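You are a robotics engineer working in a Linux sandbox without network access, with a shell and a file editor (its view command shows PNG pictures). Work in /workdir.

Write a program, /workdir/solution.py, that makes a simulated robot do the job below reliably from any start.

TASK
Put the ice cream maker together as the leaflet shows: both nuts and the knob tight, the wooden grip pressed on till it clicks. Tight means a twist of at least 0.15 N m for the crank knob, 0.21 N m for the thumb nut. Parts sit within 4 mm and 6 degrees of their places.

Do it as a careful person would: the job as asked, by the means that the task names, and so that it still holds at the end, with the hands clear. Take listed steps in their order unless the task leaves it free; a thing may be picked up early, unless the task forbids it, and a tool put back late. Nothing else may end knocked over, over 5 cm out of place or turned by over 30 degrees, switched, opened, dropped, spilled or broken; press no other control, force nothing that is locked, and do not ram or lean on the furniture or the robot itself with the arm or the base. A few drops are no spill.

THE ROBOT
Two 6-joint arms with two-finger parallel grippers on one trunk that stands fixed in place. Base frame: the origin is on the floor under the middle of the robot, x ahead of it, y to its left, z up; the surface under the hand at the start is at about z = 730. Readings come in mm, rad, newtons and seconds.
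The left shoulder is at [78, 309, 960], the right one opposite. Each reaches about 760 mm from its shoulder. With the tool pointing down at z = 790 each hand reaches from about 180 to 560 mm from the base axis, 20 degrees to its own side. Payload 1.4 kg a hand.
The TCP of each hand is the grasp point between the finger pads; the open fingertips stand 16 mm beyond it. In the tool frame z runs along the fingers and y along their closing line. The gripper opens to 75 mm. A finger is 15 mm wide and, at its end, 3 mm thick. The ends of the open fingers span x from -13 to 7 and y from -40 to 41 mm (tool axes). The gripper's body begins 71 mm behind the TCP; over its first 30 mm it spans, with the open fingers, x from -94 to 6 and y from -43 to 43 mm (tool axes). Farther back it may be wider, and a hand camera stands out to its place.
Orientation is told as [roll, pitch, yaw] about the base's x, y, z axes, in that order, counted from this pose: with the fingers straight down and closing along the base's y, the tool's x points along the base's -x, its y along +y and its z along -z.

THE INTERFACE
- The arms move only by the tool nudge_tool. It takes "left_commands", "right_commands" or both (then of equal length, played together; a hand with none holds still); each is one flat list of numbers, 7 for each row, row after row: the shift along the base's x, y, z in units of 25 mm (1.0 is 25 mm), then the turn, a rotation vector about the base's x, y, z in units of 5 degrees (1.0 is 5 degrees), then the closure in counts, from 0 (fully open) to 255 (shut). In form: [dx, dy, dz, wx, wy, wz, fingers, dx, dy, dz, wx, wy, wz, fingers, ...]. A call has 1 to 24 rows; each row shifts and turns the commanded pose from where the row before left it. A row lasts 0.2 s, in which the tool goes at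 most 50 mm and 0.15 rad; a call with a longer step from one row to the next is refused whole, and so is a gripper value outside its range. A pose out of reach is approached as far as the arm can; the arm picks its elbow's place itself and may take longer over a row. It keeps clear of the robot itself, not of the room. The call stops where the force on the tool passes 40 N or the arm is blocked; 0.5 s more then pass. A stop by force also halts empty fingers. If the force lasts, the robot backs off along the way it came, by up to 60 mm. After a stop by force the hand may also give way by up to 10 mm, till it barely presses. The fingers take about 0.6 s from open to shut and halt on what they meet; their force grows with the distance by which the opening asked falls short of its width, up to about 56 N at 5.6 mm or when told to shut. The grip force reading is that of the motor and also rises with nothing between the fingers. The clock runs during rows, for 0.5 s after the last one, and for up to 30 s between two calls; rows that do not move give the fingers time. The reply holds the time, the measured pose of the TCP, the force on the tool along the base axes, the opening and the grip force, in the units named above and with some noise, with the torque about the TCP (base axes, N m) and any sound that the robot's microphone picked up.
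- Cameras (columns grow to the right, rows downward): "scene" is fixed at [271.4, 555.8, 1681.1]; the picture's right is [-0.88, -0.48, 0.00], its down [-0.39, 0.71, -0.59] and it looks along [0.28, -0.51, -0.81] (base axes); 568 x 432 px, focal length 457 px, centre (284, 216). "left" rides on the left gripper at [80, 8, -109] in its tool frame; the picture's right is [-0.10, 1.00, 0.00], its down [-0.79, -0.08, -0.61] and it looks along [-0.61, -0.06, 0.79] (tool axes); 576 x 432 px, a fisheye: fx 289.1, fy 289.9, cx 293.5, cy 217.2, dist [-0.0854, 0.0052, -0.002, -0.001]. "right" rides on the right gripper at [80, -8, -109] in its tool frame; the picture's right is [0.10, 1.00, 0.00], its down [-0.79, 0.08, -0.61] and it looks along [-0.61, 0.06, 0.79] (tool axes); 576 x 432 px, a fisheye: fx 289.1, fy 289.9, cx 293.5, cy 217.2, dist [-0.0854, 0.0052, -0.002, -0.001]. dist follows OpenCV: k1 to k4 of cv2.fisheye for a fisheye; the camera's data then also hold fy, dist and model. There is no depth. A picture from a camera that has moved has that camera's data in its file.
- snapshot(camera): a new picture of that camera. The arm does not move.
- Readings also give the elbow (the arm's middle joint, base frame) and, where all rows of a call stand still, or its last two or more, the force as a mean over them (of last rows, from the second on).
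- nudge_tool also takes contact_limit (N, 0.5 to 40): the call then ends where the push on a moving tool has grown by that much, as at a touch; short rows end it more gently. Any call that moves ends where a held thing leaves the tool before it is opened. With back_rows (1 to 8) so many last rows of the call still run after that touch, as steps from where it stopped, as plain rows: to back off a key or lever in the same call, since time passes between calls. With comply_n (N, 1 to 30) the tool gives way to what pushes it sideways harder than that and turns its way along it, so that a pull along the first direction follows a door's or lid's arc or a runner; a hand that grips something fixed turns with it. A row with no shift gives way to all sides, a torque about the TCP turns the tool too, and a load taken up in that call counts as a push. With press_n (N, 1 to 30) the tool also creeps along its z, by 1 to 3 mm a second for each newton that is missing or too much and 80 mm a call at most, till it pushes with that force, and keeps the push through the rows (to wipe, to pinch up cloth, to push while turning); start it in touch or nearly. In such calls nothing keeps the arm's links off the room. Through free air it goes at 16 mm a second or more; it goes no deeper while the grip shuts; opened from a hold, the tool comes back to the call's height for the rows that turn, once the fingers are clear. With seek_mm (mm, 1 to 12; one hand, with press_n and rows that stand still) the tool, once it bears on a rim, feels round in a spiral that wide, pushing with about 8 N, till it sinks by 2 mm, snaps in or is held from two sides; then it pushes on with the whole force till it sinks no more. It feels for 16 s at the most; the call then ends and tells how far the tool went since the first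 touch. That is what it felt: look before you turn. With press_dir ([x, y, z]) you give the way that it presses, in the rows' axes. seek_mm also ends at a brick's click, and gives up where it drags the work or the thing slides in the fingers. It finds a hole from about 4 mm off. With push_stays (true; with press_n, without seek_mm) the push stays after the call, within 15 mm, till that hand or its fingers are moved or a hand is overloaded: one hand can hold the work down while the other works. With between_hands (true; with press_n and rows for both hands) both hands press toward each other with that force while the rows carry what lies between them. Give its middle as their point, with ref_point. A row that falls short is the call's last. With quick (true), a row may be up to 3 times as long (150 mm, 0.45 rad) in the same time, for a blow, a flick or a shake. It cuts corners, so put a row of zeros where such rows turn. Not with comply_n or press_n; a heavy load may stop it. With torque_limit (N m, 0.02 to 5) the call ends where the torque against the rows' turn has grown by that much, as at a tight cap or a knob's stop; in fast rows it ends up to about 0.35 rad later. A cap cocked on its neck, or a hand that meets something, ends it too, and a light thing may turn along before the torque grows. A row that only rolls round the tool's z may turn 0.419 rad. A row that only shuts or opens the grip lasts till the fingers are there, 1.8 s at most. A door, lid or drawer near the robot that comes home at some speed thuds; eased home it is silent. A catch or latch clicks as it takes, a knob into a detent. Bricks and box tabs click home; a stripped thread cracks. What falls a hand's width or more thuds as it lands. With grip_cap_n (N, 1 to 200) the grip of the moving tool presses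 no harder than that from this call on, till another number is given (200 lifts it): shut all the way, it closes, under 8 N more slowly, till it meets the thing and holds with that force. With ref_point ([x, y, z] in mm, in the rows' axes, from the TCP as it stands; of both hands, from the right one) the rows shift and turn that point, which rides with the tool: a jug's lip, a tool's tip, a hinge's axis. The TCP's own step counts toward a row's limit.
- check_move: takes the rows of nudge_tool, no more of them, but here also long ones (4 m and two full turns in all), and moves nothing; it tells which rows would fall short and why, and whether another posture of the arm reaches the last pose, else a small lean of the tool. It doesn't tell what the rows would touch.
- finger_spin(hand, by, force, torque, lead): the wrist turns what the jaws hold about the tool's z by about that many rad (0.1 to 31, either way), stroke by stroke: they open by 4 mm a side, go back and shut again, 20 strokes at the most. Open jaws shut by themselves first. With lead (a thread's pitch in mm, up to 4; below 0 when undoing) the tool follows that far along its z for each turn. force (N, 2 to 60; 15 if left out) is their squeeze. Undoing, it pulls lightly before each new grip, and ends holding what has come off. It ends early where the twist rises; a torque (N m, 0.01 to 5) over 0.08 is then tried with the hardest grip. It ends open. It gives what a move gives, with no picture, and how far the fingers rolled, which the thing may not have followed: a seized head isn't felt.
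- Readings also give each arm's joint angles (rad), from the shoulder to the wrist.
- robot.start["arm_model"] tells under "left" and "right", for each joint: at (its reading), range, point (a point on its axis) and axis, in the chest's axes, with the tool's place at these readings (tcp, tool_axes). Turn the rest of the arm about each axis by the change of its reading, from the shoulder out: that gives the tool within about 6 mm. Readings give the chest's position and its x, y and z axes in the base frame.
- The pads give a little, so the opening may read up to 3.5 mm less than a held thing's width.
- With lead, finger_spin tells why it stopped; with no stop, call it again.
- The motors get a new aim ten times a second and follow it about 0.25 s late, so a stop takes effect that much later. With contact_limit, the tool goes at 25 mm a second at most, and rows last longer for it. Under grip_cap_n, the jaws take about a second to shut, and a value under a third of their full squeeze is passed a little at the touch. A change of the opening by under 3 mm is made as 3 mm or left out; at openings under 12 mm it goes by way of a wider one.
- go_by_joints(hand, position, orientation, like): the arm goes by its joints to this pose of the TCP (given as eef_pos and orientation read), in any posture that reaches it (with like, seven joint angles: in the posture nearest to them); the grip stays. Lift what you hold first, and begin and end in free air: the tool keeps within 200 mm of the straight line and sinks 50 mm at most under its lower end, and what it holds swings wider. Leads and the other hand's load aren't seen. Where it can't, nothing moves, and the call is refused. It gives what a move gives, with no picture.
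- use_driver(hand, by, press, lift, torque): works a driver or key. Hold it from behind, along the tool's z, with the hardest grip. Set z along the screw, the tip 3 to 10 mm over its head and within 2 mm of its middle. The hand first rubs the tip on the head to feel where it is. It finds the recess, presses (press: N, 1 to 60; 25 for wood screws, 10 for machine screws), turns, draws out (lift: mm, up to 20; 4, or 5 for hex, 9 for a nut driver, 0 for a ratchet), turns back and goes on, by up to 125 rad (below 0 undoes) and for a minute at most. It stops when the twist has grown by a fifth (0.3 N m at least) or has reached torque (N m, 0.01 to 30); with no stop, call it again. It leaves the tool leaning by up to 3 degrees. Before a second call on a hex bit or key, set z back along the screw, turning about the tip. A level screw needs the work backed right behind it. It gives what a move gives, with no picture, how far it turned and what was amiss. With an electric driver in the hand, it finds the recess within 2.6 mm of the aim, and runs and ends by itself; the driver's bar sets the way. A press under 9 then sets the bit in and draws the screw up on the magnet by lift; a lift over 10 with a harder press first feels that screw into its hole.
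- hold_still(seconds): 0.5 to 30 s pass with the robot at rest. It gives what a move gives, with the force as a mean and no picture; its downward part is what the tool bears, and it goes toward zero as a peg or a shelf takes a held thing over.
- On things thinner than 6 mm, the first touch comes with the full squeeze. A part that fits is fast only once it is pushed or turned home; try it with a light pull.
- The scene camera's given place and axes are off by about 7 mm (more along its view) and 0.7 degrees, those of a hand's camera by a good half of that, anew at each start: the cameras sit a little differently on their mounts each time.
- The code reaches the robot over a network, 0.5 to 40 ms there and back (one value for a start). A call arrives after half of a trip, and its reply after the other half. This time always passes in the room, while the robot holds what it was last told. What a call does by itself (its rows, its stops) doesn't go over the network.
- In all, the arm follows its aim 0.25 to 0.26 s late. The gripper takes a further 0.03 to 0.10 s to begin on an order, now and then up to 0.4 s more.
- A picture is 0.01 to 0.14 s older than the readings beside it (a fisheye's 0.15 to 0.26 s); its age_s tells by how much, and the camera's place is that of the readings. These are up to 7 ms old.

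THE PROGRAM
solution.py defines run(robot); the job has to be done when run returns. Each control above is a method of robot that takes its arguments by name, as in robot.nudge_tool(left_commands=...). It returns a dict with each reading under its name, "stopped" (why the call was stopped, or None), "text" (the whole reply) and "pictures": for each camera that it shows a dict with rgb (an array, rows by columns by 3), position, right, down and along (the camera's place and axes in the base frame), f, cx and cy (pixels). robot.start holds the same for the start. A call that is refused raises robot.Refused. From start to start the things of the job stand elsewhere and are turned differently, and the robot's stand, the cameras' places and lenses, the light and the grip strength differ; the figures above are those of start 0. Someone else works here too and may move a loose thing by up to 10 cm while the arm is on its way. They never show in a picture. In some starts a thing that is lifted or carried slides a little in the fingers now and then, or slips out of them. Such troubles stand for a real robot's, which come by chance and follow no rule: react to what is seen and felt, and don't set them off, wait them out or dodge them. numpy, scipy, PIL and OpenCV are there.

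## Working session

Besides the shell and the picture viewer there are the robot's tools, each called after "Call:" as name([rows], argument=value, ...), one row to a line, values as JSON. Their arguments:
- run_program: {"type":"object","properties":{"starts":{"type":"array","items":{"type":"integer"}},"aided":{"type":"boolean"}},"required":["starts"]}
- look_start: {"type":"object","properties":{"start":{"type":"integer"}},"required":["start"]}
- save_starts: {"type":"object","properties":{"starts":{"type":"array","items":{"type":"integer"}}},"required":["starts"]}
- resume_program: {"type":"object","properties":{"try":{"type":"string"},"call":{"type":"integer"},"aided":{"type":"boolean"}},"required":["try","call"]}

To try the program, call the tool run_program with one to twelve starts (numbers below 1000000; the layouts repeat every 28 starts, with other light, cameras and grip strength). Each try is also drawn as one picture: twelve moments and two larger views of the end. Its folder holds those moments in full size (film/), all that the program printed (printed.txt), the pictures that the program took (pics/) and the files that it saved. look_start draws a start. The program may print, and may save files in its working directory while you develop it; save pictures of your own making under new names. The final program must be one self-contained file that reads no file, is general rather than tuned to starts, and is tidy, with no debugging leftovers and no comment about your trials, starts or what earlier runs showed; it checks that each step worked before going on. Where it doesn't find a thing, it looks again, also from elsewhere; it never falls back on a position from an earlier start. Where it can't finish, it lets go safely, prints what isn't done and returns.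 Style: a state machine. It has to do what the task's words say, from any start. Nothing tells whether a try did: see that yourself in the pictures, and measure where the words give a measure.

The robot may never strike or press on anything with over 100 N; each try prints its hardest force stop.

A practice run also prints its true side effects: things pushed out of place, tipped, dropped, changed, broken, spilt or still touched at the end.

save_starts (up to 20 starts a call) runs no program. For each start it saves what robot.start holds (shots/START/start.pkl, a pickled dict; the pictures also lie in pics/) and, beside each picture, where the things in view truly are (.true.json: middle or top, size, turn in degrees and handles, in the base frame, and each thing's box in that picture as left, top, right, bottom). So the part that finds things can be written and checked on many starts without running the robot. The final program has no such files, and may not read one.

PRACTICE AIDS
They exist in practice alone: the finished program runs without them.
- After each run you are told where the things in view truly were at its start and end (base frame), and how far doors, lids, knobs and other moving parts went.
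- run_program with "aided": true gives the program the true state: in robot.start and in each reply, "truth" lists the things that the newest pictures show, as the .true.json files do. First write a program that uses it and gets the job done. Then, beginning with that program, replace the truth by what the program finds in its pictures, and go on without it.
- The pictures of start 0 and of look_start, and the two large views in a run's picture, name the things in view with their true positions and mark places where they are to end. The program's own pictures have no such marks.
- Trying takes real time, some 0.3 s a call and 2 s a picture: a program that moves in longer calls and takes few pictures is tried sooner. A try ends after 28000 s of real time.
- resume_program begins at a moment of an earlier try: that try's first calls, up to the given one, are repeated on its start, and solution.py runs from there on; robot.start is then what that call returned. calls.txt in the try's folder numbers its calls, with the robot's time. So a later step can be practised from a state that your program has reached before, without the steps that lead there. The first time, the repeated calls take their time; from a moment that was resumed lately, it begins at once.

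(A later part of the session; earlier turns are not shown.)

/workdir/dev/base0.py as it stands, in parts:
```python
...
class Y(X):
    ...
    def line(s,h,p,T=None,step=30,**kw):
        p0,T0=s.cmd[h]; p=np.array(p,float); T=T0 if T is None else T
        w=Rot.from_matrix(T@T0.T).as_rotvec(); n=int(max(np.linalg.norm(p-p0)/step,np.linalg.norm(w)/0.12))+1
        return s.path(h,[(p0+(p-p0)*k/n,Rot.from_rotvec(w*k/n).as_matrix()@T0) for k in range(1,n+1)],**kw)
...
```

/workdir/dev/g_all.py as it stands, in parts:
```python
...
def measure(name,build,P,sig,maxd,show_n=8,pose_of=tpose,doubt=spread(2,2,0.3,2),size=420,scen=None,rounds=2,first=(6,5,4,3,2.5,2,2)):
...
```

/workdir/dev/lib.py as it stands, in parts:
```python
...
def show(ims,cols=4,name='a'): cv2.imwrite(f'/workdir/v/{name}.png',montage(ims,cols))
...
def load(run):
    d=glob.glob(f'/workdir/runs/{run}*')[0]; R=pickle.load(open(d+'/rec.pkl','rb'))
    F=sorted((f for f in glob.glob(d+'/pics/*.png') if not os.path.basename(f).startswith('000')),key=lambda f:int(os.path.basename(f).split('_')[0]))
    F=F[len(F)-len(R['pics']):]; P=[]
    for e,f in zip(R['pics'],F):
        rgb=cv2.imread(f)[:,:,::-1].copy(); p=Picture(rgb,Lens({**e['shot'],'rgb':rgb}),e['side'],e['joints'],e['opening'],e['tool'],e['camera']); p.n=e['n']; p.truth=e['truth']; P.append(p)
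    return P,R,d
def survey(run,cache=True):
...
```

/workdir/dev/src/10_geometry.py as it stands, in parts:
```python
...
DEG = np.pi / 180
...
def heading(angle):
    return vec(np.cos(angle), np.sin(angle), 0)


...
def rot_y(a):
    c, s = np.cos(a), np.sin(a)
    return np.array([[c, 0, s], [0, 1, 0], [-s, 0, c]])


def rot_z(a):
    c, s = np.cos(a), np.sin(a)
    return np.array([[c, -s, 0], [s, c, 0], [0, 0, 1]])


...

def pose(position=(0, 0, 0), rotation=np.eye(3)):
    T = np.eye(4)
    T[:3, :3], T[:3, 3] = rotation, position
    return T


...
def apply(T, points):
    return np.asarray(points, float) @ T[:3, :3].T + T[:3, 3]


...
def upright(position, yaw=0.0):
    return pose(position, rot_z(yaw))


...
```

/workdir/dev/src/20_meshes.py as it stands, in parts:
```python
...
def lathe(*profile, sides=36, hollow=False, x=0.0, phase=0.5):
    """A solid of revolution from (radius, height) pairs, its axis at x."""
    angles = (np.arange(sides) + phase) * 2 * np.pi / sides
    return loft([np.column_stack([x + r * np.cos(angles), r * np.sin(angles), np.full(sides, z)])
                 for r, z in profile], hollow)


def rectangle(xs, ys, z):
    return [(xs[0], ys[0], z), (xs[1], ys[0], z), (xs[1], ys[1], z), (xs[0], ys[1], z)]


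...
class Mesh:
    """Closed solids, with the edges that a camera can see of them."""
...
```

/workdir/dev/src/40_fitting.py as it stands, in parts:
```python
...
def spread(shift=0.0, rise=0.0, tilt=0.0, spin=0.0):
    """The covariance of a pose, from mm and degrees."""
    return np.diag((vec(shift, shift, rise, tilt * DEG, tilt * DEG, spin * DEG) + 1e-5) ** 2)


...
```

```bash
cd /workdir; cat dev/src/30_pictures.py dev/src/40_fitting.py
```

```text
# ---------------------------------------------------------------- pictures

class Lens:
    """The fisheye of a hand camera."""

    def __init__(self, shot):
        self.focus = 1.001 * vec(shot["f"], shot["fy"])
        self.centre = vec(shot["cx"] + 0.6, shot["cy"] + 0.5)
        self.size = shot["rgb"].shape[:2]
        self.terms = [*np.array(shot["dist"])[::-1], 1.0]

    def bend(self, angle):
        return angle * np.polyval(np.array(self.terms, angle.dtype), angle * angle)

    def project(self, points):
        radius = np.hypot(points[..., 0], points[..., 1]) + 1e-9
        scale = self.bend(np.minimum(np.arctan2(radius, points[..., 2]), 1.6)) / radius
        return points[..., :2] * scale[..., None] * self.focus + self.centre

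    def rays(self, pixels):
        plane = (pixels - self.centre) / self.focus
        angles = np.linspace(0, 1.6, 2000)
        angle = np.interp(length(plane), self.bend(angles), angles)[..., None]
        return np.concatenate([unit(plane) * np.sin(angle), np.cos(angle)], -1)

    def covers(self, pixels):
        inside = (pixels > 3) & (pixels < vec(*self.size[::-1]) - 4)
        return inside.all(-1) & (length(pixels - self.centre) < 278)


def read(image, pixels):
    """The image's values at a table of pixel places."""
    return cv2.remap(image, pixels.astype(np.float32), None, cv2.INTER_LINEAR)


def grain_of(image):
    """The edges as vectors of twice their angle, of a length that levels off at 1."""
    dx, dy = (cv2.Scharr(image, -1, *way, scale=1 / 32) for way in ((1, 0), (0, 1)))
    channels = np.ones(3, np.float32)
    a, b = (dx * dx - dy * dy) @ channels, 2 * (dx * dy) @ channels
    return np.stack([a, b], -1) / (np.hypot(a, b) + 4.0 ** 2)[..., None]


def doubled(normals):
    return np.stack([normals[..., 0] ** 2 - normals[..., 1] ** 2,
                     2 * normals[..., 0] * normals[..., 1]], -1)


@dataclass(eq=False)
class Picture:
    rgb: np.ndarray
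    lens: Lens
    side: int
    joints: np.ndarray
    opening: float
    tool: np.ndarray
    camera: np.ndarray

    @cached_property
    def tones(self):
        """The colours, smoothed and with the dark ones spread out."""
        return cv2.GaussianBlur(255 * (self.rgb.astype(np.float32) / 255 + 0.02) ** 0.65, (0, 0), 0.7)

    @cached_property
    def grain(self):
        return grain_of(self.tones)

    @property
    def eye(self):
        return self.camera[:3, 3]

    def project(self, points):
        return self.lens.project(apply(inverse(self.camera), points))

    def hand(self, but=None):
        """The meshes of the hand that bears the camera, with their pose."""
        return [(mesh, self.tool) for mesh in (fingers(round(self.opening)), PALM) if mesh is not but]

    def mask(self, scenery, margin):
        """The pixels that show neither the hand nor the scenery."""
        mask = np.zeros(self.lens.size, np.uint8)
        cv2.circle(mask, np.intp(self.lens.centre), 280, 1, -1)
        shares = np.linspace(0, 1, 4, endpoint=False)[:, None]
        for mesh, T in [*scenery, *self.hand()]:
            corners = mesh.corners[mesh.facing(apply(inverse(T), self.eye)) & mesh.real][:, :, None]
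            rims = corners + shares * (np.roll(corners, 1, 1) - corners)
            rims = self.project(apply(T, rims.reshape(len(corners), -1, 3)))
            for rim in rims[self.lens.covers(rims).any(1)]:
                cv2.fillPoly(mask, [np.int32(rim.round())], 0)
        return cv2.erode(mask, np.ones((2 * margin + 1,) * 2), borderValue=0)

    def sees(self, points, scenery):
        """Which points are in the picture and hidden by no (mesh, pose) of the scenery."""
        seen = self.lens.covers(self.project(points))
        for mesh, T in scenery:
            local = inverse(T)
            seen[seen] = ~mesh.hides(apply(local, self.eye), apply(local, points[seen]))
        return seen


# ------------------------------------------------- fitting meshes to pictures

def spread(shift=0.0, rise=0.0, tilt=0.0, spin=0.0):
    """The covariance of a pose, from mm and degrees."""
    return np.diag((vec(shift, shift, rise, tilt * DEG, tilt * DEG, spin * DEG) + 1e-5) ** 2)


@dataclass
class Fit:
    pose: np.ndarray
    support: float = 0.0
    count: int = 0
    covariance: np.ndarray = None


class Trace:
    """The outline of a mesh in one picture, and how it moves with the mesh's pose."""

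    def __init__(self, mesh, T, picture, scenery, most):
        self.picture = picture
        eye = apply(inverse(T), picture.eye)
        points, directions = mesh.outline(eye, 0.008, most)
        keep = ~mesh.hides(eye, points)
        points, directions = apply(T, points[keep]), directions[keep] @ T[:3, :3].T
        sight = points - picture.eye
        aside = 0.008 * length(sight)[:, None] * unit(np.cross(sight, directions))
        keep = picture.sees(np.vstack([points + aside, points - aside]), scenery).reshape(2, -1).all(0)
        self.points, directions = points[keep], directions[keep]
        self.pixels = picture.project(self.points)
        flow = np.stack([picture.project(self.points + 0.01 * axis) - self.pixels
                         for axis in np.eye(3)], -1) / 0.01
        self.normals = unit(np.einsum("nij,nj->ni", flow, directions))[:, ::-1] * (1, -1)
        self.flow = np.concatenate([flow, -flow @ skew(self.points - T[:3, 3])], -1)
        self.rates = np.einsum("ni,nij->nj", self.normals, self.flow)

    def supports(self, changes, blur):
        """How well the outline lies on edges after each of these changes of the pose."""
        grain = cv2.GaussianBlur(self.picture.grain, (0, 0), blur)
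        pixels = self.pixels + (changes @ self.flow.reshape(-1, 6).T).reshape(len(changes), -1, 2)
        return np.einsum("kni,ni->k", read(grain, pixels), doubled(self.normals))

    def peaks(self, reach):
        """The places of the edges across the outline, and their strengths."""
        steps = np.arange(-reach - 1, reach + 1.01, 0.5)
        across = self.pixels[:, None] + steps[:, None] * self.normals[:, None]
        along = self.normals[:, None, ::-1] * (1, -1)
        strips = [read(self.picture.tones, across + k * along) for k in (-1.2, 0, 1.2)]
        mean = sum(strips) / 3
        slope = length(mean[:, 2:] - mean[:, :-2])
        askew = length(strips[2] - strips[0])[:, 2:-2] / 2.4
        before, here, after = slope[:, :-2], slope[:, 1:-1], slope[:, 2:]
        places = steps[2:-2] + 0.25 * (after - before) / np.maximum(2 * here - before - after, 1e-6)
        peak = (here > before) & (here >= after)
        return np.where(peak, places, 99), peak * here ** 2 / (here ** 2 + 4.0 ** 2 + 6 * askew ** 2)


def traces_of(mesh, T, pictures, scenery, most):
    traces = [Trace(mesh, T, picture, [*scenery, *picture.hand(but=mesh)], most)
              for picture in pictures]
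    return [trace for trace in traces if len(trace.pixels) > 3]


def refine(mesh, prior, T, doubt, pictures, scenery, reaches=(4, 2.5, 2)):
    """Draws the mesh's outline onto the nearest edges, from the pose T on."""
    stiffness, result = np.linalg.inv(doubt), Fit(prior, covariance=doubt)
    for reach in reaches:
        traces = traces_of(mesh, T, pictures, scenery, 700)
        if not traces:
            break
        places, strengths = map(np.vstack, zip(*[trace.peaks(reach) for trace in traces]))
        rates, rows = np.vstack([trace.rates for trace in traces]), np.arange(len(places))
        gone, change = np.concatenate(difference(T, prior)), np.zeros(6)
        for width in np.geomspace(reach / 2, max(reach / 4, 0.6), 6):
            misses = places - (rates @ change)[:, None]
            likely = strengths * np.exp(-0.5 * (misses / width) ** 2)
            best = likely.argmax(1)
            weighted = rates.T * likely[rows, best]
            information = stiffness + weighted @ rates
            change = np.linalg.solve(information, weighted @ places[rows, best] - stiffness @ gone)
        T = moved(T, change[:3], change[3:])
        result = Fit(T, likely.max(1).mean(), len(rows), np.linalg.inv(information))
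    return result


def fit(mesh, prior, doubt, pictures, scenery=()):
    """The pose near the prior, within the covariance doubt, that suits the pictures best."""
    traces = traces_of(mesh, prior, pictures, scenery, 250)
    if not traces:
        return Fit(prior, covariance=doubt)
    draws = np.random.default_rng(0).normal(size=(1000, 6)) @ np.linalg.cholesky(doubt).T
    changes = draws * np.linspace(0, 1.6, 1000)[:, None]
    for blur, share in ((2.2, 0.3), (1.5, 0.12)):
        best = np.argsort(-sum(trace.supports(changes, blur) for trace in traces))[:20]
        changes = np.vstack([changes[best], changes[best].repeat(25, 0) + share * draws[:500]])
    scores = sum(trace.supports(changes, 1.0) for trace in traces)
    rates = np.vstack([trace.rates for trace in traces])
    results = []
    while len(results) < 3 and np.isfinite(scores.max()):
        change = changes[scores.argmax()]
        start = moved(prior, change[:3], change[3:])
        results.append(refine(mesh, prior, start, doubt, pictures, scenery))
        scores[np.abs((changes - change) @ rates.T).mean(1) < 2] = -np.inf
    return max(results, key=lambda result: result.support)
```

```bash
cd /workdir; cat dev/src/50_calibration.py dev/src/60_arms.py; cat dev/wrap.py dev/b.sh dev/x_survey.py
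```

```text
# ------------------------------------------------------------- calibration

def see_fingers(pictures):
    """Where the fingers stand from where the camera's nominal mount would show them."""
    camera = nominal_mount(pictures[0].side)
    still = replace(pictures[0], rgb=np.median([picture.rgb for picture in pictures], 0),
                    tool=pose(), camera=camera)
    root = np.block([[camera[:3, :3] * (2.5, 2.5, 4.5), skew(camera[:3, 3]) * 0.3 * DEG],
                     [np.zeros((3, 3)), np.eye(3) * 0.3 * DEG]])
    return fit(fingers(round(still.opening)), pose(), root @ root.T, [still])


def features_of(picture):
    grey = cv2.cvtColor(np.clip(picture.tones, 0, 255), cv2.COLOR_RGB2GRAY).astype(np.uint8)
    detector = cv2.SIFT_create(1200, contrastThreshold=0.02, enable_precise_upscale=True)
    spots, looks = detector.detectAndCompute(grey, picture.mask([], 12))
    return picture.lens.rays(np.array([spot.pt for spot in spots])), np.sqrt(looks / looks.sum(1)[:, None])


def matches(a, b, features_a, features_b):
    """The pairs of features that show the same spot in two pictures."""
    (rays_a, looks_a), (rays_b, looks_b) = features_a, features_b
    unlike = 1.0001 - looks_a @ looks_b.T
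    i, j = np.arange(len(rays_a)), unlike.argmin(1)
    first, second = np.partition(unlike, 1, 1)[:, :2].T
    plane = np.cross(rays_a @ a.camera[:3, :3].T, rays_b[j] @ b.camera[:3, :3].T)
    good = (unlike.argmin(0)[j] == i) & (first < 0.6 * second)
    good &= abs(plane @ unit(a.eye - b.eye)) < 0.2
    i, j = i[good], j[good]
    if len(i) >= 15:
        agree = cv2.findEssentialMat(rays_a[i, :2] / rays_a[i, 2:], rays_b[j, :2] / rays_b[j, 2:],
                                     np.eye(3), cv2.USAC_ACCURATE, 0.999, 0.005)[1]
        if agree is not None and agree.sum() >= 15:
            return np.column_stack([i, j])[agree.ravel() > 0]
    return np.zeros((0, 2), int)


def sightings_in(pictures):
    """For spots of the room seen three times or more: picture, spot and ray of each sighting."""
    features = [features_of(picture) for picture in pictures]
    starts = np.cumsum([0] + [len(rays) for rays, _ in features])
    pairs = np.vstack([matches(pictures[i], pictures[j], features[i], features[j]) + starts[[i, j]]
                       for i, j in itertools.combinations(range(len(pictures)), 2)])
    links = sparse.coo_matrix((np.ones(len(pairs)), pairs.T), shape=(starts[-1],) * 2)
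    spot = connected_components(links, directed=False)[1]
    view = np.repeat(np.arange(len(pictures)), np.diff(starts))
    both = spot * len(pictures) + view
    keep = np.bincount(both)[both] == 1
    keep &= np.bincount(spot, keep)[spot] >= 3
    rays = np.vstack([rays for rays, _ in features])
    return view[keep], np.unique(spot[keep], return_inverse=True)[1], rays[keep]


def block_rows(blocks, columns):
    """A sparse matrix with one block in each row of blocks."""
    return sparse.bsr_matrix((blocks, columns, np.arange(len(blocks) + 1))).tocsr()


def calibrate(pictures):
    """Each arm's joint offsets and camera mount, by bundle adjustment of its pictures.

    The unknowns are, for each arm, six joint offsets and six corrections to what
    the fingers tell of the mount, then six small joint errors for each picture.
    The pictures get their corrected poses.
    """
    hands = {side: see_fingers([p for p in pictures if p.side == side]) for side in (1, -1)}
    stiffness = block_diag(*[block for hand in hands.values() for block in (
        np.eye(6) / (3 * DEG) ** 2, np.linalg.inv(hand.covariance + spread(0.2, 0.3, 0.03, 0.03)))],
        np.eye(6 * len(pictures)) / (0.1 * DEG) ** 2)
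    x = np.zeros((4 + len(pictures), 6))

    def mount(side):
        return inverse(moved(hands[side].pose, x[2 - side, :3], x[2 - side, 3:])) @ nominal_mount(side)

    def place_cameras():
        rates = np.zeros((len(pictures), 6, *x.shape))
        for k, p in enumerate(pictures):
            q = p.joints + x[1 - p.side] + x[4 + k]
            p.tool = forward(p.side, q)
            p.camera = p.tool @ mount(p.side)
            axes = p.tool[:3, :3]
            rates[k, :, 1 - p.side] = rates[k, :, 4 + k] = jacobian(p.side, q, p.eye)
            rates[k, :, 2 - p.side] = np.block([[-axes, skew(p.eye - p.tool[:3, 3]) @ axes],
                                                [np.zeros((3, 3)), -axes]])
        cameras = np.array([p.camera for p in pictures])[view]
        return cameras[:, :3, 3], np.einsum("nij,nj->ni", cameras[:, :3, :3], rays), rates.reshape(-1, x.size)

    def per_spot(values):
        sums = np.zeros((spot.max() + 1, *values.shape[1:]))
        np.add.at(sums, spot, values)
        return sums

    view, spot, rays = sightings_in(pictures)
    eyes, seen, rates = place_cameras()
    across = np.eye(3) * 1.002 - seen[:, :, None] * seen[:, None]
    spots = np.linalg.solve(per_spot(across), per_spot(across @ (eyes + 1000 * seen)[..., None]))[..., 0]
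    for tolerance in np.r_[np.geomspace(0.08, 0.0015, 22), [0.0015] * 8]:
        distance = length(spots[spot] - eyes)[:, None, None]
        expected = unit(spots[spot] - eyes)
        misses = length(expected - seen)
        weights = (tolerance ** 2 + misses ** 2)[:, None, None] ** -0.5
        by_spot = weights * (np.eye(3) - expected[:, :, None] * expected[:, None]) / distance
        own = per_spot(by_spot.transpose(0, 2, 1) @ by_spot + np.eye(3) / (0.5 * distance) ** 2)
        own = block_rows(np.linalg.inv(own), np.arange(len(own)))
        by_view = block_rows(np.concatenate([-by_spot, weights * skew(seen)], 2), view)
        by_view.resize(by_view.shape[0], len(rates))
        by_spot, errors = block_rows(by_spot, spot), (weights[:, 0] * (expected - seen)).ravel()
        shared, pull = by_view.T @ by_spot, by_spot.T @ errors
        reduced = (by_view.T @ by_view - shared @ own @ shared.T).toarray()
        step = -np.linalg.solve(stiffness + rates.T @ reduced @ rates, stiffness @ x.ravel()
                                + rates.T @ (by_view.T @ errors - shared @ (own @ pull)))
        spots -= (own @ (pull + shared.T @ (rates @ step))).reshape(-1, 3)
        x += step.reshape(x.shape)
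        eyes, seen, rates = place_cameras()
    if np.median(np.bincount(view, misses < 0.004)) < 20:
        raise Setback("the cameras' pictures do not agree")
    return {side: (x[1 - side], mount(side)) for side in hands}


# -------------------------------------------------------------------- arms

ROW_SHIFT, ROW_TURN = 45.0, 0.14


class Arm:
    """One arm. Its poses are true ones; aim and motors are the motors' angles."""

    def __init__(self, rig, name, side):
        self.rig, self.name, self.side = rig, name, side
        self.offsets, self.mount = np.zeros(6), nominal_mount(side)
        self.closure = 0
        self.aim = self.motors

    def reading(self, key):
        return np.array(self.rig.readings[f"{self.name}_{key}"], float)

    @property
    def motors(self):
        """The joint readings, made finer with the reading of the tool's pose."""
        q = np.delete(self.reading("joint angles"), 2)
        axes = Rotation.from_euler("xyz", self.reading("orientation")).as_matrix() @ FINGERS_DOWN
        T = pose(self.reading("eef_pos"), axes)
        weights = vec(5, 5, 5, 1000, 1000, 1000)
        J = weights[:, None] * jacobian(self.side, q, T[:3, 3])
        miss = weights * np.concatenate(difference(T, forward(self.side, q)))
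        return q + np.linalg.solve(J.T @ J + 1e6 * np.eye(6), J.T @ miss)

    @property
    def joints(self):
        q = self.motors
        return q + self.offsets + sag(self.side, q + self.offsets, q - self.aim)

    @property
    def tool(self):
        return forward(self.side, self.joints)

    @property
    def opening(self):
        return float(self.reading("gripper_width"))

    def motors_for(self, q):
        return q - self.offsets - sag(self.side, q)

    def rows(self, aims):
        poses = [forward(self.side, q) for q in (self.aim, *aims)]
        steps = [difference(b, a) for a, b in zip(poses, poses[1:])]
        return [float(v) for shift, turn in steps for v in (*shift / 25, *turn / (5 * DEG), self.closure)]

    def send(self, aims, **options):
        """Takes the motors through these angles, one in each row. Returns why it stopped."""
        for start in range(0, len(aims), 24):
            batch = aims[start:start + 24]
            stopped = self.rig.call("nudge_tool", **{f"{self.name}_commands": self.rows(batch)}, **options)
            self.aim = self.motors if stopped or "press_n" in options else batch[-1]
            if stopped:
                return stopped
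        return None

    def paced(self, aims, speed=1.0):
        """Rows along a line through these angles that start and end gently."""
        aims = np.array([self.aim, *aims])
        aims = np.vstack([aims[:1], *[np.linspace(a, b, 9)[1:] for a, b in zip(aims, aims[1:])]])
        poses = [forward(self.side, q) for q in aims]
        steps = [difference(b, a) for a, b in zip(poses, poses[1:])]
        spans = np.cumsum([0] + [max(length(s) / ROW_SHIFT, length(t) / ROW_TURN, 1e-6) for s, t in steps])
        count = int(spans[-1] / speed) + 3
        paces = np.minimum(np.minimum(np.arange(1, count + 1), np.arange(count, 0, -1)), 2.5)
        at = np.cumsum(paces) / paces.sum() * spans[-1]
        return list(np.column_stack([np.interp(at, spans, column) for column in aims.T]))

    def swing(self, q, speed=1.0):
        """Goes by the joints to these true angles."""
        return self.send(self.paced([self.motors_for(q)], speed))

    def look(self):
        self.rig.call("hold_still", seconds=0.5)
        shot = self.rig.robot.snapshot(camera=self.name)["pictures"][self.name]
        return Picture(shot["rgb"], Lens(shot), self.side, self.joints, self.opening,
                       self.tool, self.tool @ self.mount)


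class Rig:
    """The robot with its newest readings."""

    def __init__(self, robot):
        self.robot, self.readings = robot, robot.start
        self.arms = [Arm(self, "left", 1), Arm(self, "right", -1)]

    def call(self, control, **arguments):
        self.readings = getattr(self.robot, control)(**arguments)
        return self.readings["stopped"]


# ======== dev wrapper ========
import pickle as _pickle, time as _time, traceback as _tb
np.set_printoptions(precision=2, suppress=True, linewidth=200)
class Recorder:
    def __init__(s, robot):
        s._r = robot; s.start = robot.start; s.Refused = robot.Refused; s.n = 0; s.log = []; s.truth = None; s.pics = 0; s.wall = 0
    def __getattr__(s, name):
        def call(**kw):
            s.n += 1; t0 = _time.time()
            r = getattr(s._r, name)(**kw); s.wall += _time.time() - t0
            e = {k: v for k, v in r.items() if k != 'pictures'}
            if name == 'snapshot':
                s.pics += 1; s.truth = r.get('truth')
                e['shot'] = {k: v for k, v in r['pictures'][kw['camera']].items() if k != 'rgb'}
            s.log.append((s.n, name, kw, e))
            return r
        return call
PICS = []; NOTES = []
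_look = Arm.look
def _logged_look(self, *a, **k):
    p = _look(self, *a, **k); R = self.rig.robot
    p.n = R.n; PICS.append(dict(n=R.n, k=R.pics, side=p.side, joints=p.joints, opening=p.opening, tool=p.tool, camera=p.camera, truth=R.truth, shot=R.log[-1][3]['shot']))
    return p
Arm.look = _logged_look
def dev_run(robot, main):
    R = Recorder(robot); t0 = _time.time()
    try: main(R)
    except Exception: print(_tb.format_exc()[-1500:])
    _pickle.dump(dict(log=R.log, pics=PICS, notes=NOTES), open('rec.pkl', 'wb'))
    print('calls', R.n, 'pics', R.pics, 'wall %.0f (robot %.0f)' % (_time.time() - t0, R.wall), 'sim', [e[3]['time'] for e in R.log if 'time' in e[3]][-1:])
#!/bin/bash
cd /workdir; cat dev/src/*.py dev/wrap.py "$@" > solution.py; python3 -m py_compile solution.py && wc -l solution.py
PARK = vec(-40, -20, 106, 69, 90, 0) * DEG
SURVEY = DEG * np.array([(-30, 12, 75, 78, 74, 28), (-38, 15, 77, 74, 60, 50), (-43, -40, 111, 74, 68, 56), (16, -11, 99, 81, 78, 29), (20, 7, 82, 80, 93, 23),
 (29, 28, 43, 81, 100, -11), (49, -33, 102, 79, 115, -38), (49, -12, 113, 49, 136, -41), (4, 8, 89, 69, 126, -61), (-24, 22, 55, 77, 99, -75)])
def main(robot):
    rig = Rig(robot); P = []
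    for a in rig.arms: a.swing(PARK)
    for a in rig.arms:
        for q in SURVEY:
            s = a.swing(q); P.append(a.look())
            e = (a.motors - a.aim) / DEG
            if s or abs(e).max() > 2.2: print(a.name, q / DEG, s, e)
        a.swing(PARK)
def run(robot): dev_run(robot, main)
```

```bash
cd /workdir; cat dev/lib.py; cat dev/g_all.py
```

```text
"""dev helpers: loads the final-code modules and adds drawing / parameter fitting"""
import pickle,glob,sys,time,json,os
import numpy as np
for _f in sorted(glob.glob('/workdir/dev/src/*.py')): exec(compile(open(_f).read(),_f,'exec'))
np.set_printoptions(precision=2,suppress=True,linewidth=220)
SIDE={'left':1,'right':-1}
def montage(ims,cols):
    h=max(i.shape[0] for i in ims); w=max(i.shape[1] for i in ims)
    rows=(len(ims)+cols-1)//cols
    M=np.zeros((rows*h,cols*w,3),np.uint8)
    for k,i in enumerate(ims): M[k//cols*h:k//cols*h+i.shape[0],k%cols*w:k%cols*w+i.shape[1]]=i
    return M
def draw(pic,items,scenery=(),size=420,centre=None,half=None,gamma=0.7,fingers=True,label='',step=1,cols=None):
    tr=[]
    for mesh,T in items:
        oth=[(m,t) for m,t in items if m is not mesh or t is not T]
        tr.append(Trace(mesh,T,pic,[*scenery,*oth,*(pic.hand(mesh) if fingers else [])],1500).pixels)
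    P=np.vstack(tr) if tr else np.zeros((0,2))
    if centre is None:
        if len(P)==0: centre,half=vec(288,216),288
        else: centre=(P.min(0)+P.max(0))/2; half=half or (P.max(0)-P.min(0)).max()/2*1.15+8
    s=size/(2*half); A=np.array([[s,0,size/2-s*centre[0]],[0,s,size/2-s*centre[1]]])
    im=cv2.warpAffine((255*(pic.rgb[:,:,::-1]/255)**gamma).astype(np.uint8),A,(size,size),flags=cv2.INTER_CUBIC)
    for k,p in enumerate(tr):
        for u in (p@A[:,:2].T+A[:,2])[::step]: cv2.circle(im,tuple((u*16).round().astype(int)),12,(cols or [(255,0,255),(255,255,0),(0,255,255),(255,80,0)])[k%len(cols or 'abcd')],-1,cv2.LINE_AA,4)
    cv2.putText(im,label,(3,14),0,0.45,(0,255,255),1)
    return im
def show(ims,cols=4,name='a'): cv2.imwrite(f'/workdir/v/{name}.png',montage(ims,cols))
def fitparams(build,P,sig,obs,poses,doubts,reaches=(5,4,3,2.5,2,2,2),scen=None,picdoubt=None):
    """build(P,k)->Mesh for observation k; obs: list of (picture, pose index); poses fitted too"""
    names=list(sig); P=dict(P); P0=dict(P); n=len(names); pri=list(poses); poses=list(poses); m=len(poses)
    for reach in reaches:
        cache={}; Js=[];PL=[];ST=[]
        for k,(pic,g) in enumerate(obs):
            key=round(pic.opening) if build.__code__.co_argcount>1 else 0
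            if key not in cache:
                b=(lambda p:build(p,pic)) if build.__code__.co_argcount>1 else build
                M=b(P); cache[key]=M,np.array([(b({**P,a:P[a]+0.01}).vertices-M.vertices)/0.01 for a in names])
            M,dV=cache[key]; T=poses[g]
            t=Trace(M,T,pic,(scen(k,poses) if scen else pic.hand()),900)
            if len(t.pixels)<4: continue
            X=apply(inverse(T),t.points); a,b=M.vertices[M.edges[:,0]],M.vertices[M.edges[:,1]]
            u=np.clip(((X[:,None]-a)*(b-a)).sum(-1)/((b-a)**2).sum(-1),0,1); e=length(a+u[...,None]*(b-a)-X[:,None]).argmin(1); u=u[np.arange(len(e)),e][:,None]
            D=(dV[:,M.edges[e,0]]*(1-u)+dV[:,M.edges[e,1]]*u)@T[:3,:3].T
            J=np.zeros((len(X),n+6*m)); J[:,:n]=np.einsum('pni,ni->np',D,t.rates[:,:3]); J[:,n+6*g:n+6*g+6]=t.rates
            pl,st=t.peaks(reach); Js.append(J);PL.append(pl);ST.append(st)
        J,pl,st=map(np.vstack,(Js,PL,ST)); import scipy.linalg as sl
        K=sl.block_diag(np.diag([1/sig[a]**2 for a in names]),*[np.linalg.inv(d) for d in doubts])
        gone=np.r_[[P[a]-P0[a] for a in names],np.concatenate([np.concatenate(difference(a,b)) for a,b in zip(poses,pri)])]; x=np.zeros(len(K)); r=np.arange(len(J))
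        for w in np.geomspace(reach/2,max(reach/4,0.6),6):
            lk=st*np.exp(-0.5*((pl-(J@x)[:,None])/w)**2); b=lk.argmax(1); W=J.T*lk[r,b]; H=K+W@J; x=np.linalg.solve(H,W@pl[r,b]-K@gone)
        for i,a in enumerate(names): P[a]+=x[i]
        poses=[moved(T,x[n+6*g:][:3],x[n+6*g:][3:6]) for g,T in enumerate(poses)]
    sd=np.sqrt(np.diag(np.linalg.inv(H)))
    print('support %.2f'%lk.max(1).mean(),' '.join(f'{a}={P[a]:.2f}({sd[i]:.2f})' for i,a in enumerate(names)))
    return P,poses
def old_dataset(run,cache=True):
    f=f'/workdir/runs/{run}/cal.pkl'
    L=[l for l in pickle.load(open(f'/workdir/runs/{run}/log.pkl','rb')) if l['hand']!='scene' and l['tag']!='hand']
    P=[]; truth={}
    for l in L:
        h=l['hand']; s=SIDE[h]; R=l['read']
        q=inverse_kinematics(s,pose(R[h+'_eef_pos'],Rotation.from_euler('xyz',R[h+'_orientation']).as_matrix()@FINGERS_DOWN))
        q=(q+np.delete(R[h+'_joint angles'],2))/2
        qc=inverse_kinematics(s,pose(*l['cmd'][h])) if 'cmd' in l else None
        q=q+sag(s,q,(q-qc) if qc is not None else np.zeros(6)); T=forward(s,q)
        P.append(Picture(l['pic']['rgb'],Lens(l['pic']),s,q,R[h+'_gripper_width'],T,T@nominal_mount(s))); P[-1].tag=l['tag']
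        for t in l['truth'] or []: truth.setdefault((t['name'],tuple(np.round(np.array(t['centre'])/30))),t)
    if cache and os.path.exists(f): res,C=pickle.load(open(f,'rb'))
    else:
        res=calibrate(P); C=[(p.tool,p.camera) for p in P]; pickle.dump((res,C),open(f,'wb'))
    for p,(a,b) in zip(P,C): p.tool,p.camera=a,b
    return P,list(truth.values()),res
def load(run):
    d=glob.glob(f'/workdir/runs/{run}*')[0]; R=pickle.load(open(d+'/rec.pkl','rb'))
    F=sorted((f for f in glob.glob(d+'/pics/*.png') if not os.path.basename(f).startswith('000')),key=lambda f:int(os.path.basename(f).split('_')[0]))
    F=F[len(F)-len(R['pics']):]; P=[]
    for e,f in zip(R['pics'],F):
        rgb=cv2.imread(f)[:,:,::-1].copy(); p=Picture(rgb,Lens({**e['shot'],'rgb':rgb}),e['side'],e['joints'],e['opening'],e['tool'],e['camera']); p.n=e['n']; p.truth=e['truth']; P.append(p)
    return P,R,d
def survey(run,cache=True):
    P,R,d=load(run); P=P[:20]; f=d+'/cal.pkl'; truth={}
    for p in P:
        for t in p.truth or []: truth.setdefault((t['name'],tuple(t['centre'])),t)
    if cache and os.path.exists(f): res,C=pickle.load(open(f,'rb'))
    else:
        res=calibrate(P); C=[(p.tool,p.camera) for p in P]; pickle.dump((res,C),open(f,'wb'))
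    for p,(a,b) in zip(P,C): p.tool,p.camera=a,b
    return P,list(truth.values()),res
def tpose(t):
    T=upright((*t['centre'][:2],TABLE),t['yaw']*DEG); return T
def planeview(pic,T,origin,ux,uy,rx,ry,res,grid=10,gamma=0.7):
    xs=np.arange(rx[0],rx[1],res); ys=np.arange(ry[1],ry[0],-res)
    X=vec(*origin)+xs[None,:,None]*vec(*ux)+ys[:,None,None]*vec(*uy)
    im=cv2.remap((255*(pic.rgb[:,:,::-1]/255)**gamma).astype(np.uint8),pic.project(apply(T,X)).astype(np.float32),None,cv2.INTER_CUBIC)
    for x in range(int(np.ceil(rx[0]/grid)*grid),int(rx[1]),grid):
        u=int((x-rx[0])/res); cv2.putText(im,str(x),(u-8,10),0,0.3,(0,0,255),1)
        for y in range(int(np.ceil(ry[0]/grid)*grid),int(ry[1]),grid): cv2.circle(im,(u,int((ry[1]-y)/res)),1,(255,0,255),-1)
    for y in range(int(np.ceil(ry[0]/grid)*grid),int(ry[1]),grid): cv2.putText(im,str(y),(0,int((ry[1]-y)/res)+3),0,0.3,(0,0,255),1)
    return im
def sideview(pic,T,at,rx,rz,res,grid=10):
    e=apply(inverse(T),pic.eye)-vec(*at); u=unit(np.cross(UP,e)); return planeview(pic,T,at,u,UP,rx,rz,res,grid)
_BUSH=Mesh(lathe((15,0),(15,9),(7,9),(7,0),hollow=True))
def to_truth(P,truth):
    """moves the pictures of a dataset into the truth's frame (yaw and shift from bushing and can)"""
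    A=[];B=[]
    for t in truth:
        m={'cream can':Mesh(lathe((50,0),(50,140),(48.5,140),(48.5,2))),'white bushing':_BUSH}.get(t['name'])
        if m is None: continue
        T=tpose(t); c=vec(*t['centre']); pics=sorted([p for p in P if p.sees(c[None],p.hand())[0]],key=lambda p:length(p.eye-c))[:12]
        r=max((fit(m,moved(T,(dx,dy,-4)),spread(6,4),pics) for dx in (-12,0,12) for dy in (-14,0,14)),key=lambda r:r.support)
        A.append(r.pose[:3,3]); B.append(T[:3,3])
        if m is _BUSH: k=len(A)-1
    a=wrap(bearing(B[1]-B[0])-bearing(A[1]-A[0])); G=pose(B[k]-rot_z(a)@A[k],rot_z(a))
    return G
def in_truth(run):
    P,truth,res=survey(run) if run[:3]>'011' else old_dataset(run); f=glob.glob(f'/workdir/runs/{run}')[0]+'/G.pkl'
    if not os.path.exists(f): pickle.dump(to_truth(P,truth),open(f,'wb'))
    G=pickle.load(open(f,'rb'))
    for p in P: p.tool,p.camera=G@p.tool,G@p.camera
    return P,truth,G
from lib import *
DS=[in_truth(r) for r in ['007_start1','007_start5','007_start10','007_start25','006_start4']]
def measure(name,build,P,sig,maxd,show_n=8,pose_of=tpose,doubt=spread(2,2,0.3,2),size=420,scen=None,rounds=2,first=(6,5,4,3,2.5,2,2)):
    sg={a:sig.get(a,sig['*']) for a in P}
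    for rnd in range(rounds):
        obs=[];poses=[];D=[]; M=build(P)
        for Ps,truth,_ in DS:
            for t in truth:
                if t['name']!=name: continue
                T=pose_of(t); c=T[:3,3]+UP*M.vertices[:,2].mean()
                tub=[(Mesh(lathe((85,0),(94,140))),tpose(u)) for u in truth if u['name']=='wooden tub' and name!='wooden tub']
                pics=[p for p in Ps if length(p.eye-c)<maxd and p.sees(c[None],p.hand()+tub)[0] and p.opening>70]
                if not pics: continue
                r=fit(M,T,doubt,pics,tub)
                if rnd==rounds-1: print('  ',len(pics),'%.2f'%r.support,r.pose[:3,3]-T[:3,3],difference(r.pose,T)[1]/DEG)
                for p in pics:
                    p.tub=tub; obs.append((p,len(poses))); poses.append(r.pose); D.append(spread(0.7,0.7,0.2,0.2))
        P,poses=fitparams(build,P,sg,obs,poses,D,scen=lambda k,_:obs[k][0].hand()+obs[k][0].tub,reaches=first if rnd==0 else (3,2.5,2,2))
    M=build(P); order=np.argsort([length(o[0].eye-poses[o[1]][:3,3]) for o in obs])
    pick=order[np.linspace(0,len(order)*0.7,show_n).astype(int)]
    return P,[draw(obs[k][0],[(M,poses[k])],size=size) for k in pick]
for P_,truth_,G_ in DS:
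    b=vec(*[t for t in truth_ if t['name']=='white bushing'][0]['centre']); L_=pose(b,rot_y(-1.15*DEG))@pose(-b)
    for p in P_: p.tool,p.camera=L_@p.tool,L_@p.camera
```

View /workdir/start0/pics/000_scene.png

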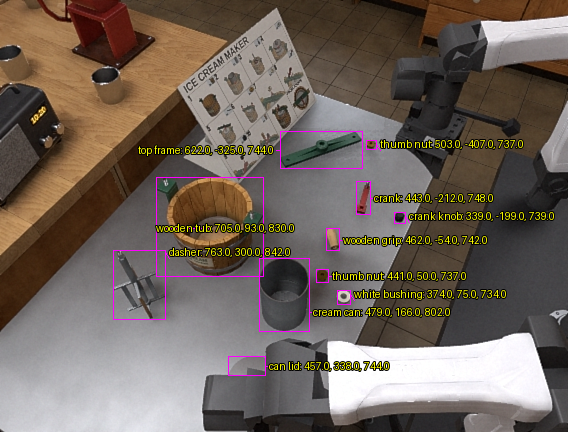

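```bash
cd /workdir; ls runs; cat shots/0/pics/000_scene.true.json | python3 -c "
import json,sys
for t in json.load(sys.stdin): print(t)
"; cat > dev/t.py <<'E'
from lib import *
P,truth,res=survey('012_start0')
show([cv2.resize(p.rgb[:,:,::-1],None,fx=0.6,fy=0.6,interpolation=cv2.INTER_AREA) for p in P],5)
E
cd dev; python3 t.py
```

```text
002_start1
004_start4
005_start4
006_start4
007_start1
007_start10
007_start25
007_start5
008_start2
009_start2
009_start5
010_start2
010_start5
012_start0
012_start14
012_start4
012_start9
time_s
things
```

View /workdir/v/a.png

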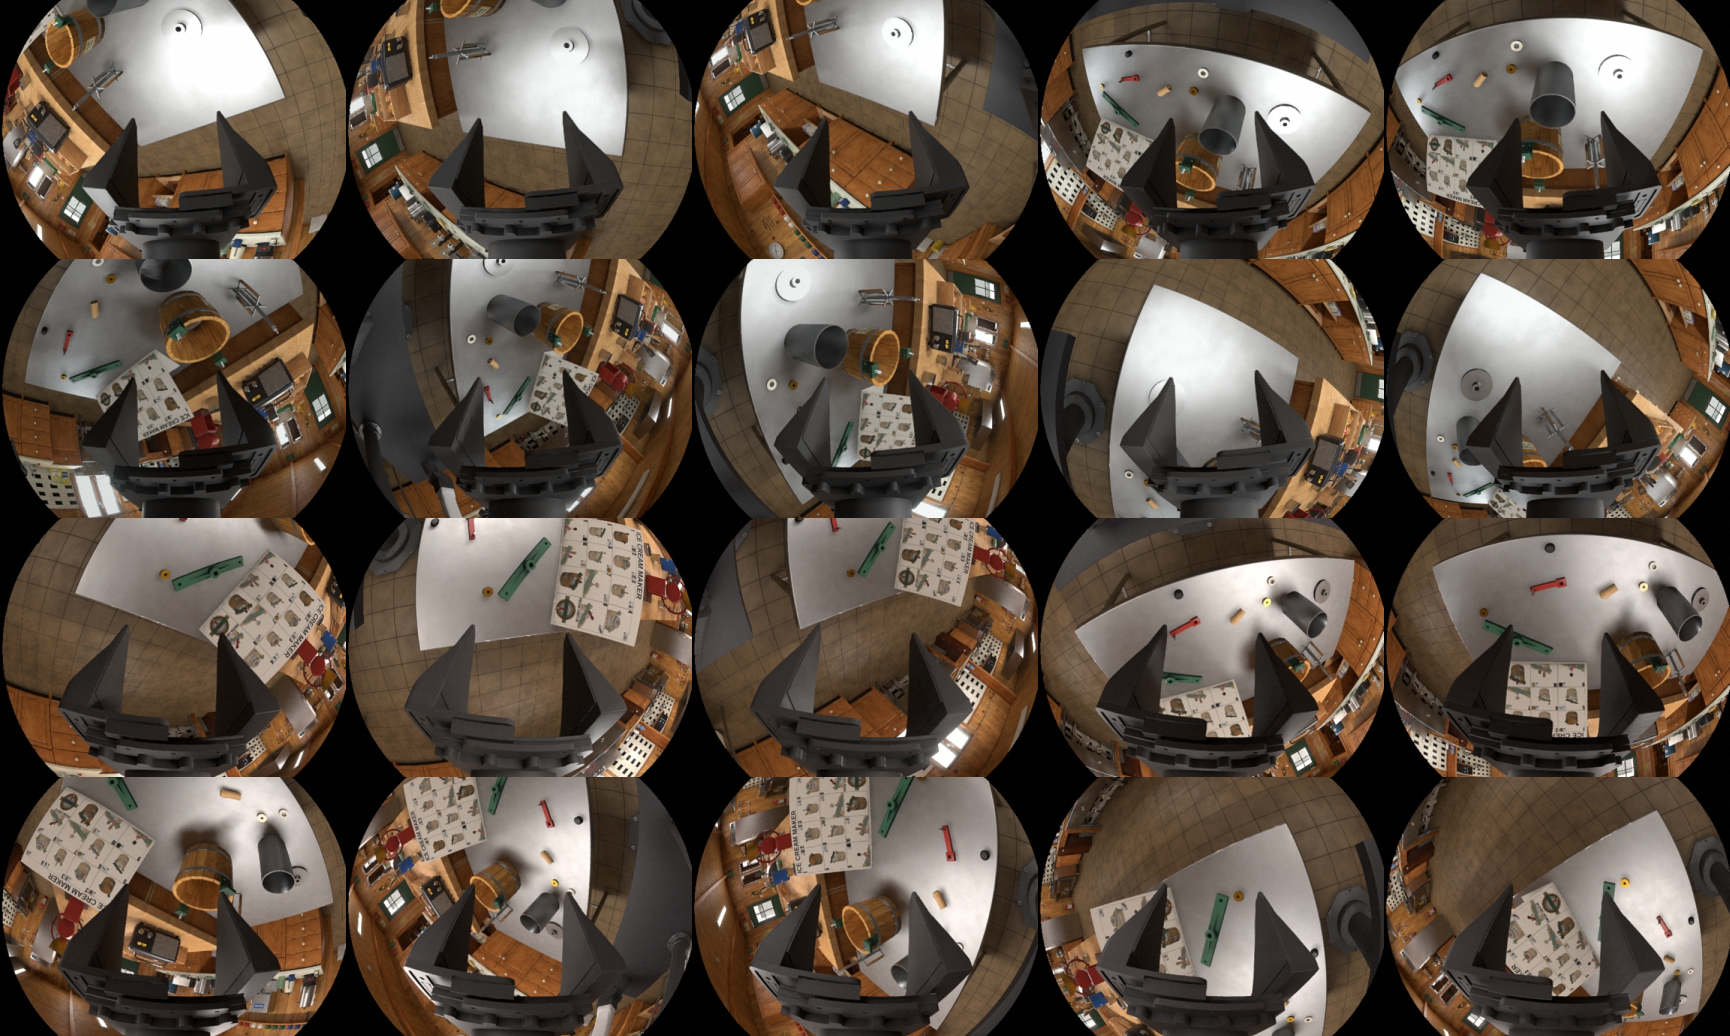

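```bash
cd /workdir/dev; cat > t.py <<'E'
from lib import *
ims=[]
for s in range(28):
    S=pickle.load(open(f'/workdir/shots/{s}/start.pkl','rb')); p=S['pictures']['scene']
    tr={}
    for c in ('scene','left','right'):
        for t in json.load(open(f'/workdir/shots/{s}/pics/000_{c}.true.json'))['things']: tr.setdefault((t['name'],tuple(t['centre'])),t)
    res=5; xs=np.arange(1000,50,-res); ys=np.arange(850,-750,-res)
    X=np.stack(np.broadcast_arrays(xs[:,None],ys[None],730.),-1)-p['position']
    R=np.array([p['right'],p['down'],p['along']]); c=X@R.T; u=c[...,:2]/c[...,2:]*p['f']+(p['cx'],p['cy'])
    im=cv2.remap(p['rgb'][:,:,::-1].copy(),u.astype(np.float32),None,cv2.INTER_LINEAR)
    px=lambda x,y:(int((850-y)/res),int((1000-x)/res))
    for sd in (1,-1): cv2.circle(im,px(60,300*sd),380//res,(0,255,255),1)
    for t in tr.values():
        x,y,_=t['centre']
        if t['name']=='wooden tub':
            cv2.circle(im,px(x,y),95//res,(255,0,255),1); h=heading(t['yaw']*DEG)*124; cv2.line(im,px(x-h[0],y-h[1]),px(x+h[0],y+h[1]),(255,0,255),1)
        elif 'leaflet' in t['name']:
            T=upright((x,y,0),t['yaw']*DEG); a,b,_=np.array(t['size'])/2; cv2.polylines(im,[np.array([px(*q[:2]) for q in apply(T,rectangle((-a,a),(-b,b),0))])],True,(255,255,0))
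        else: cv2.circle(im,px(x,y),{'cream can':10,'can lid':10,'dasher':8}.get(t['name'],2),(0,255,0),1)
    cv2.putText(im,str(s),(3,14),0,0.5,(0,255,255),1); ims.append(im)
show(ims,6)
E
python3 t.py
```

```text
(no output)
```

View /workdir/v/a.png

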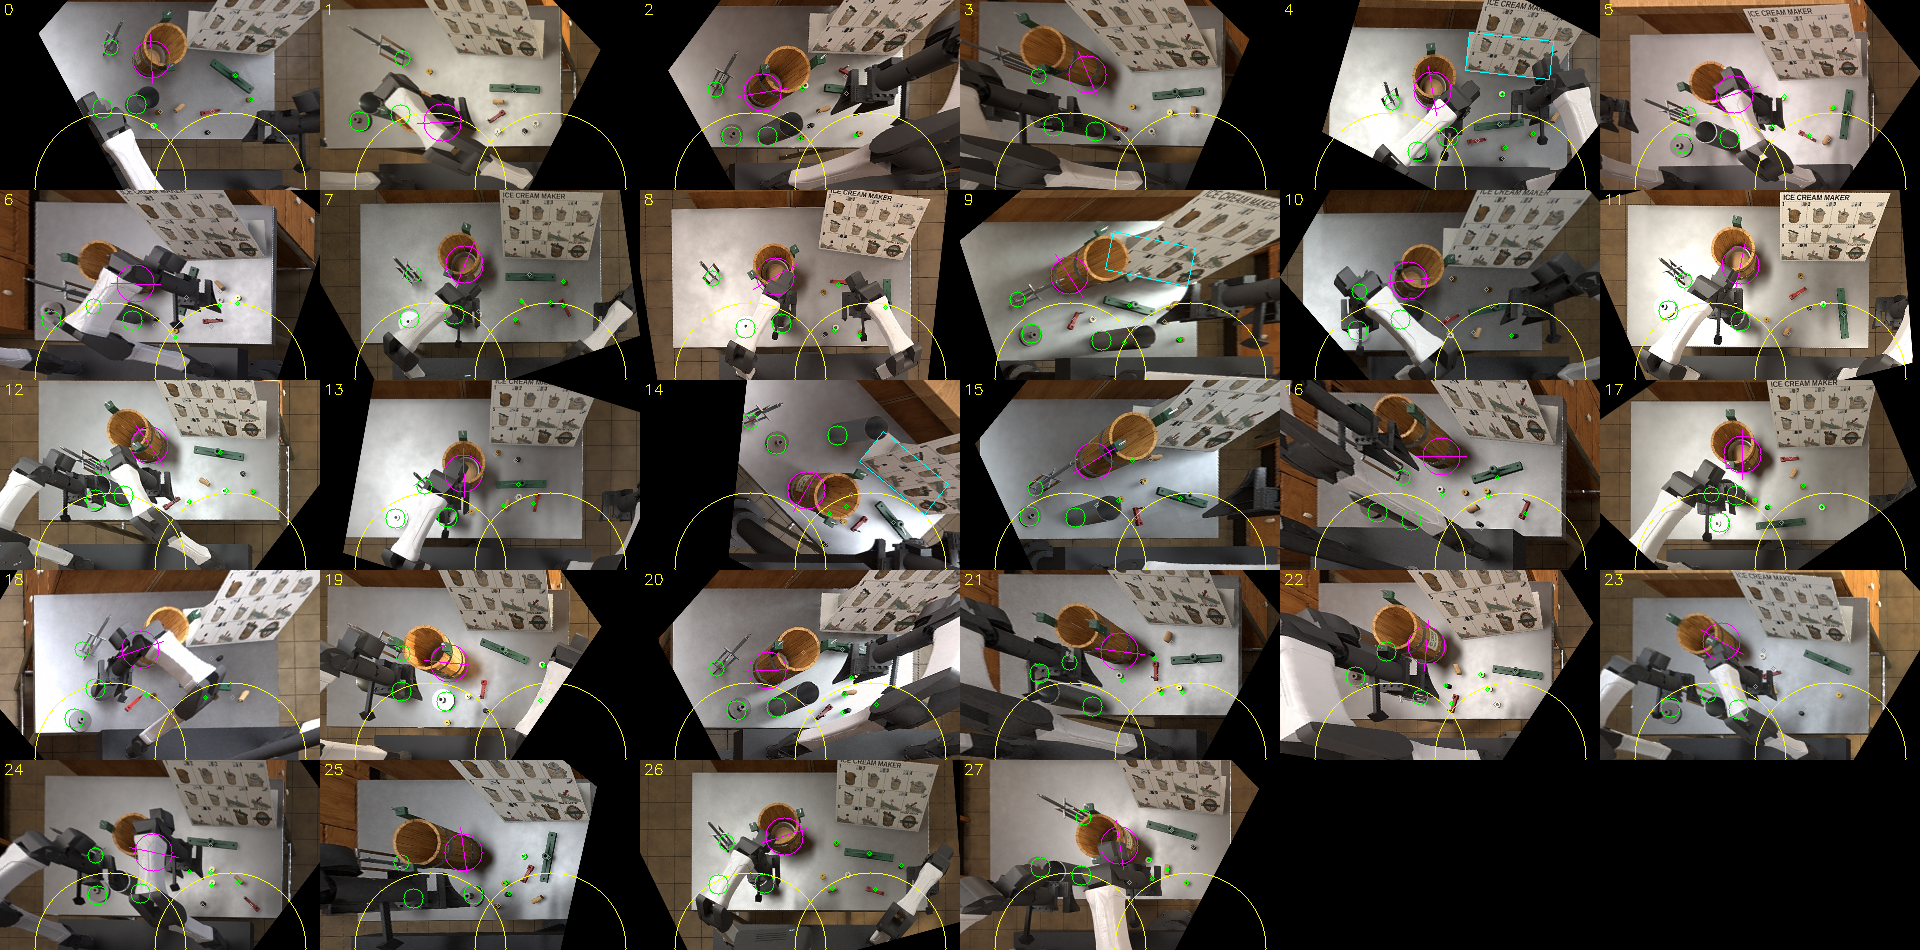

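```bash
cd /workdir/dev; cat > t.py <<'E'
from g_all import *
def grip(P): return Mesh(lathe((P['r0'],0),(P['r1'],P['z1']),(P['r2'],P['z2']),(P['r3'],P['z3']),(P['r4'],P['L']),(0.5,P['L']),(0.5,20),(P['h'],20),(P['h'],0),hollow=True,sides=24))
P=dict(r0=11,r1=11,z1=28,r2=13,z2=38,r3=13,z3=46,r4=10.5,L=52,h=4.2)
f=lambda t: pose(t['centre'],rot_z(t['yaw']*DEG)@rot_y(-t['tilt']*DEG))@pose((0,0,-26))
P,ims=measure('wooden grip',grip,P,{'*':1.0,'z1':4,'z2':3,'z3':3},260,pose_of=f,doubt=spread(2,1.5,1.5,3),size=360)
show(ims,4)
E
python3 t.py
```

```text
support 0.66 r0=10.91(0.04) r1=11.11(0.06) z1=28.23(0.70) r2=13.00(0.06) z2=39.97(0.37) r3=11.14(0.13) z3=49.15(0.26) r4=8.60(0.20) L=51.41(0.12) h=4.49(0.09)
   10 0.64 [-0.7   0.25 -0.99] [-0.59 -0.72 -0.31]
   6 0.52 [-0.22 -1.34  1.4 ] [-0.29 -1.28 -0.14]
   6 0.55 [-0.07  0.53  0.87] [-0.11 -0.11  1.17]
   2 0.60 [ 1.99 -0.93 -1.52] [1.17 1.6  0.23]
support 0.72 r0=10.95(0.04) r1=11.07(0.06) z1=27.95(0.68) r2=12.96(0.06) z2=39.94(0.34) r3=11.00(0.07) z3=49.04(0.09) r4=6.45(0.35) L=51.84(0.15) h=4.49(0.09)
```

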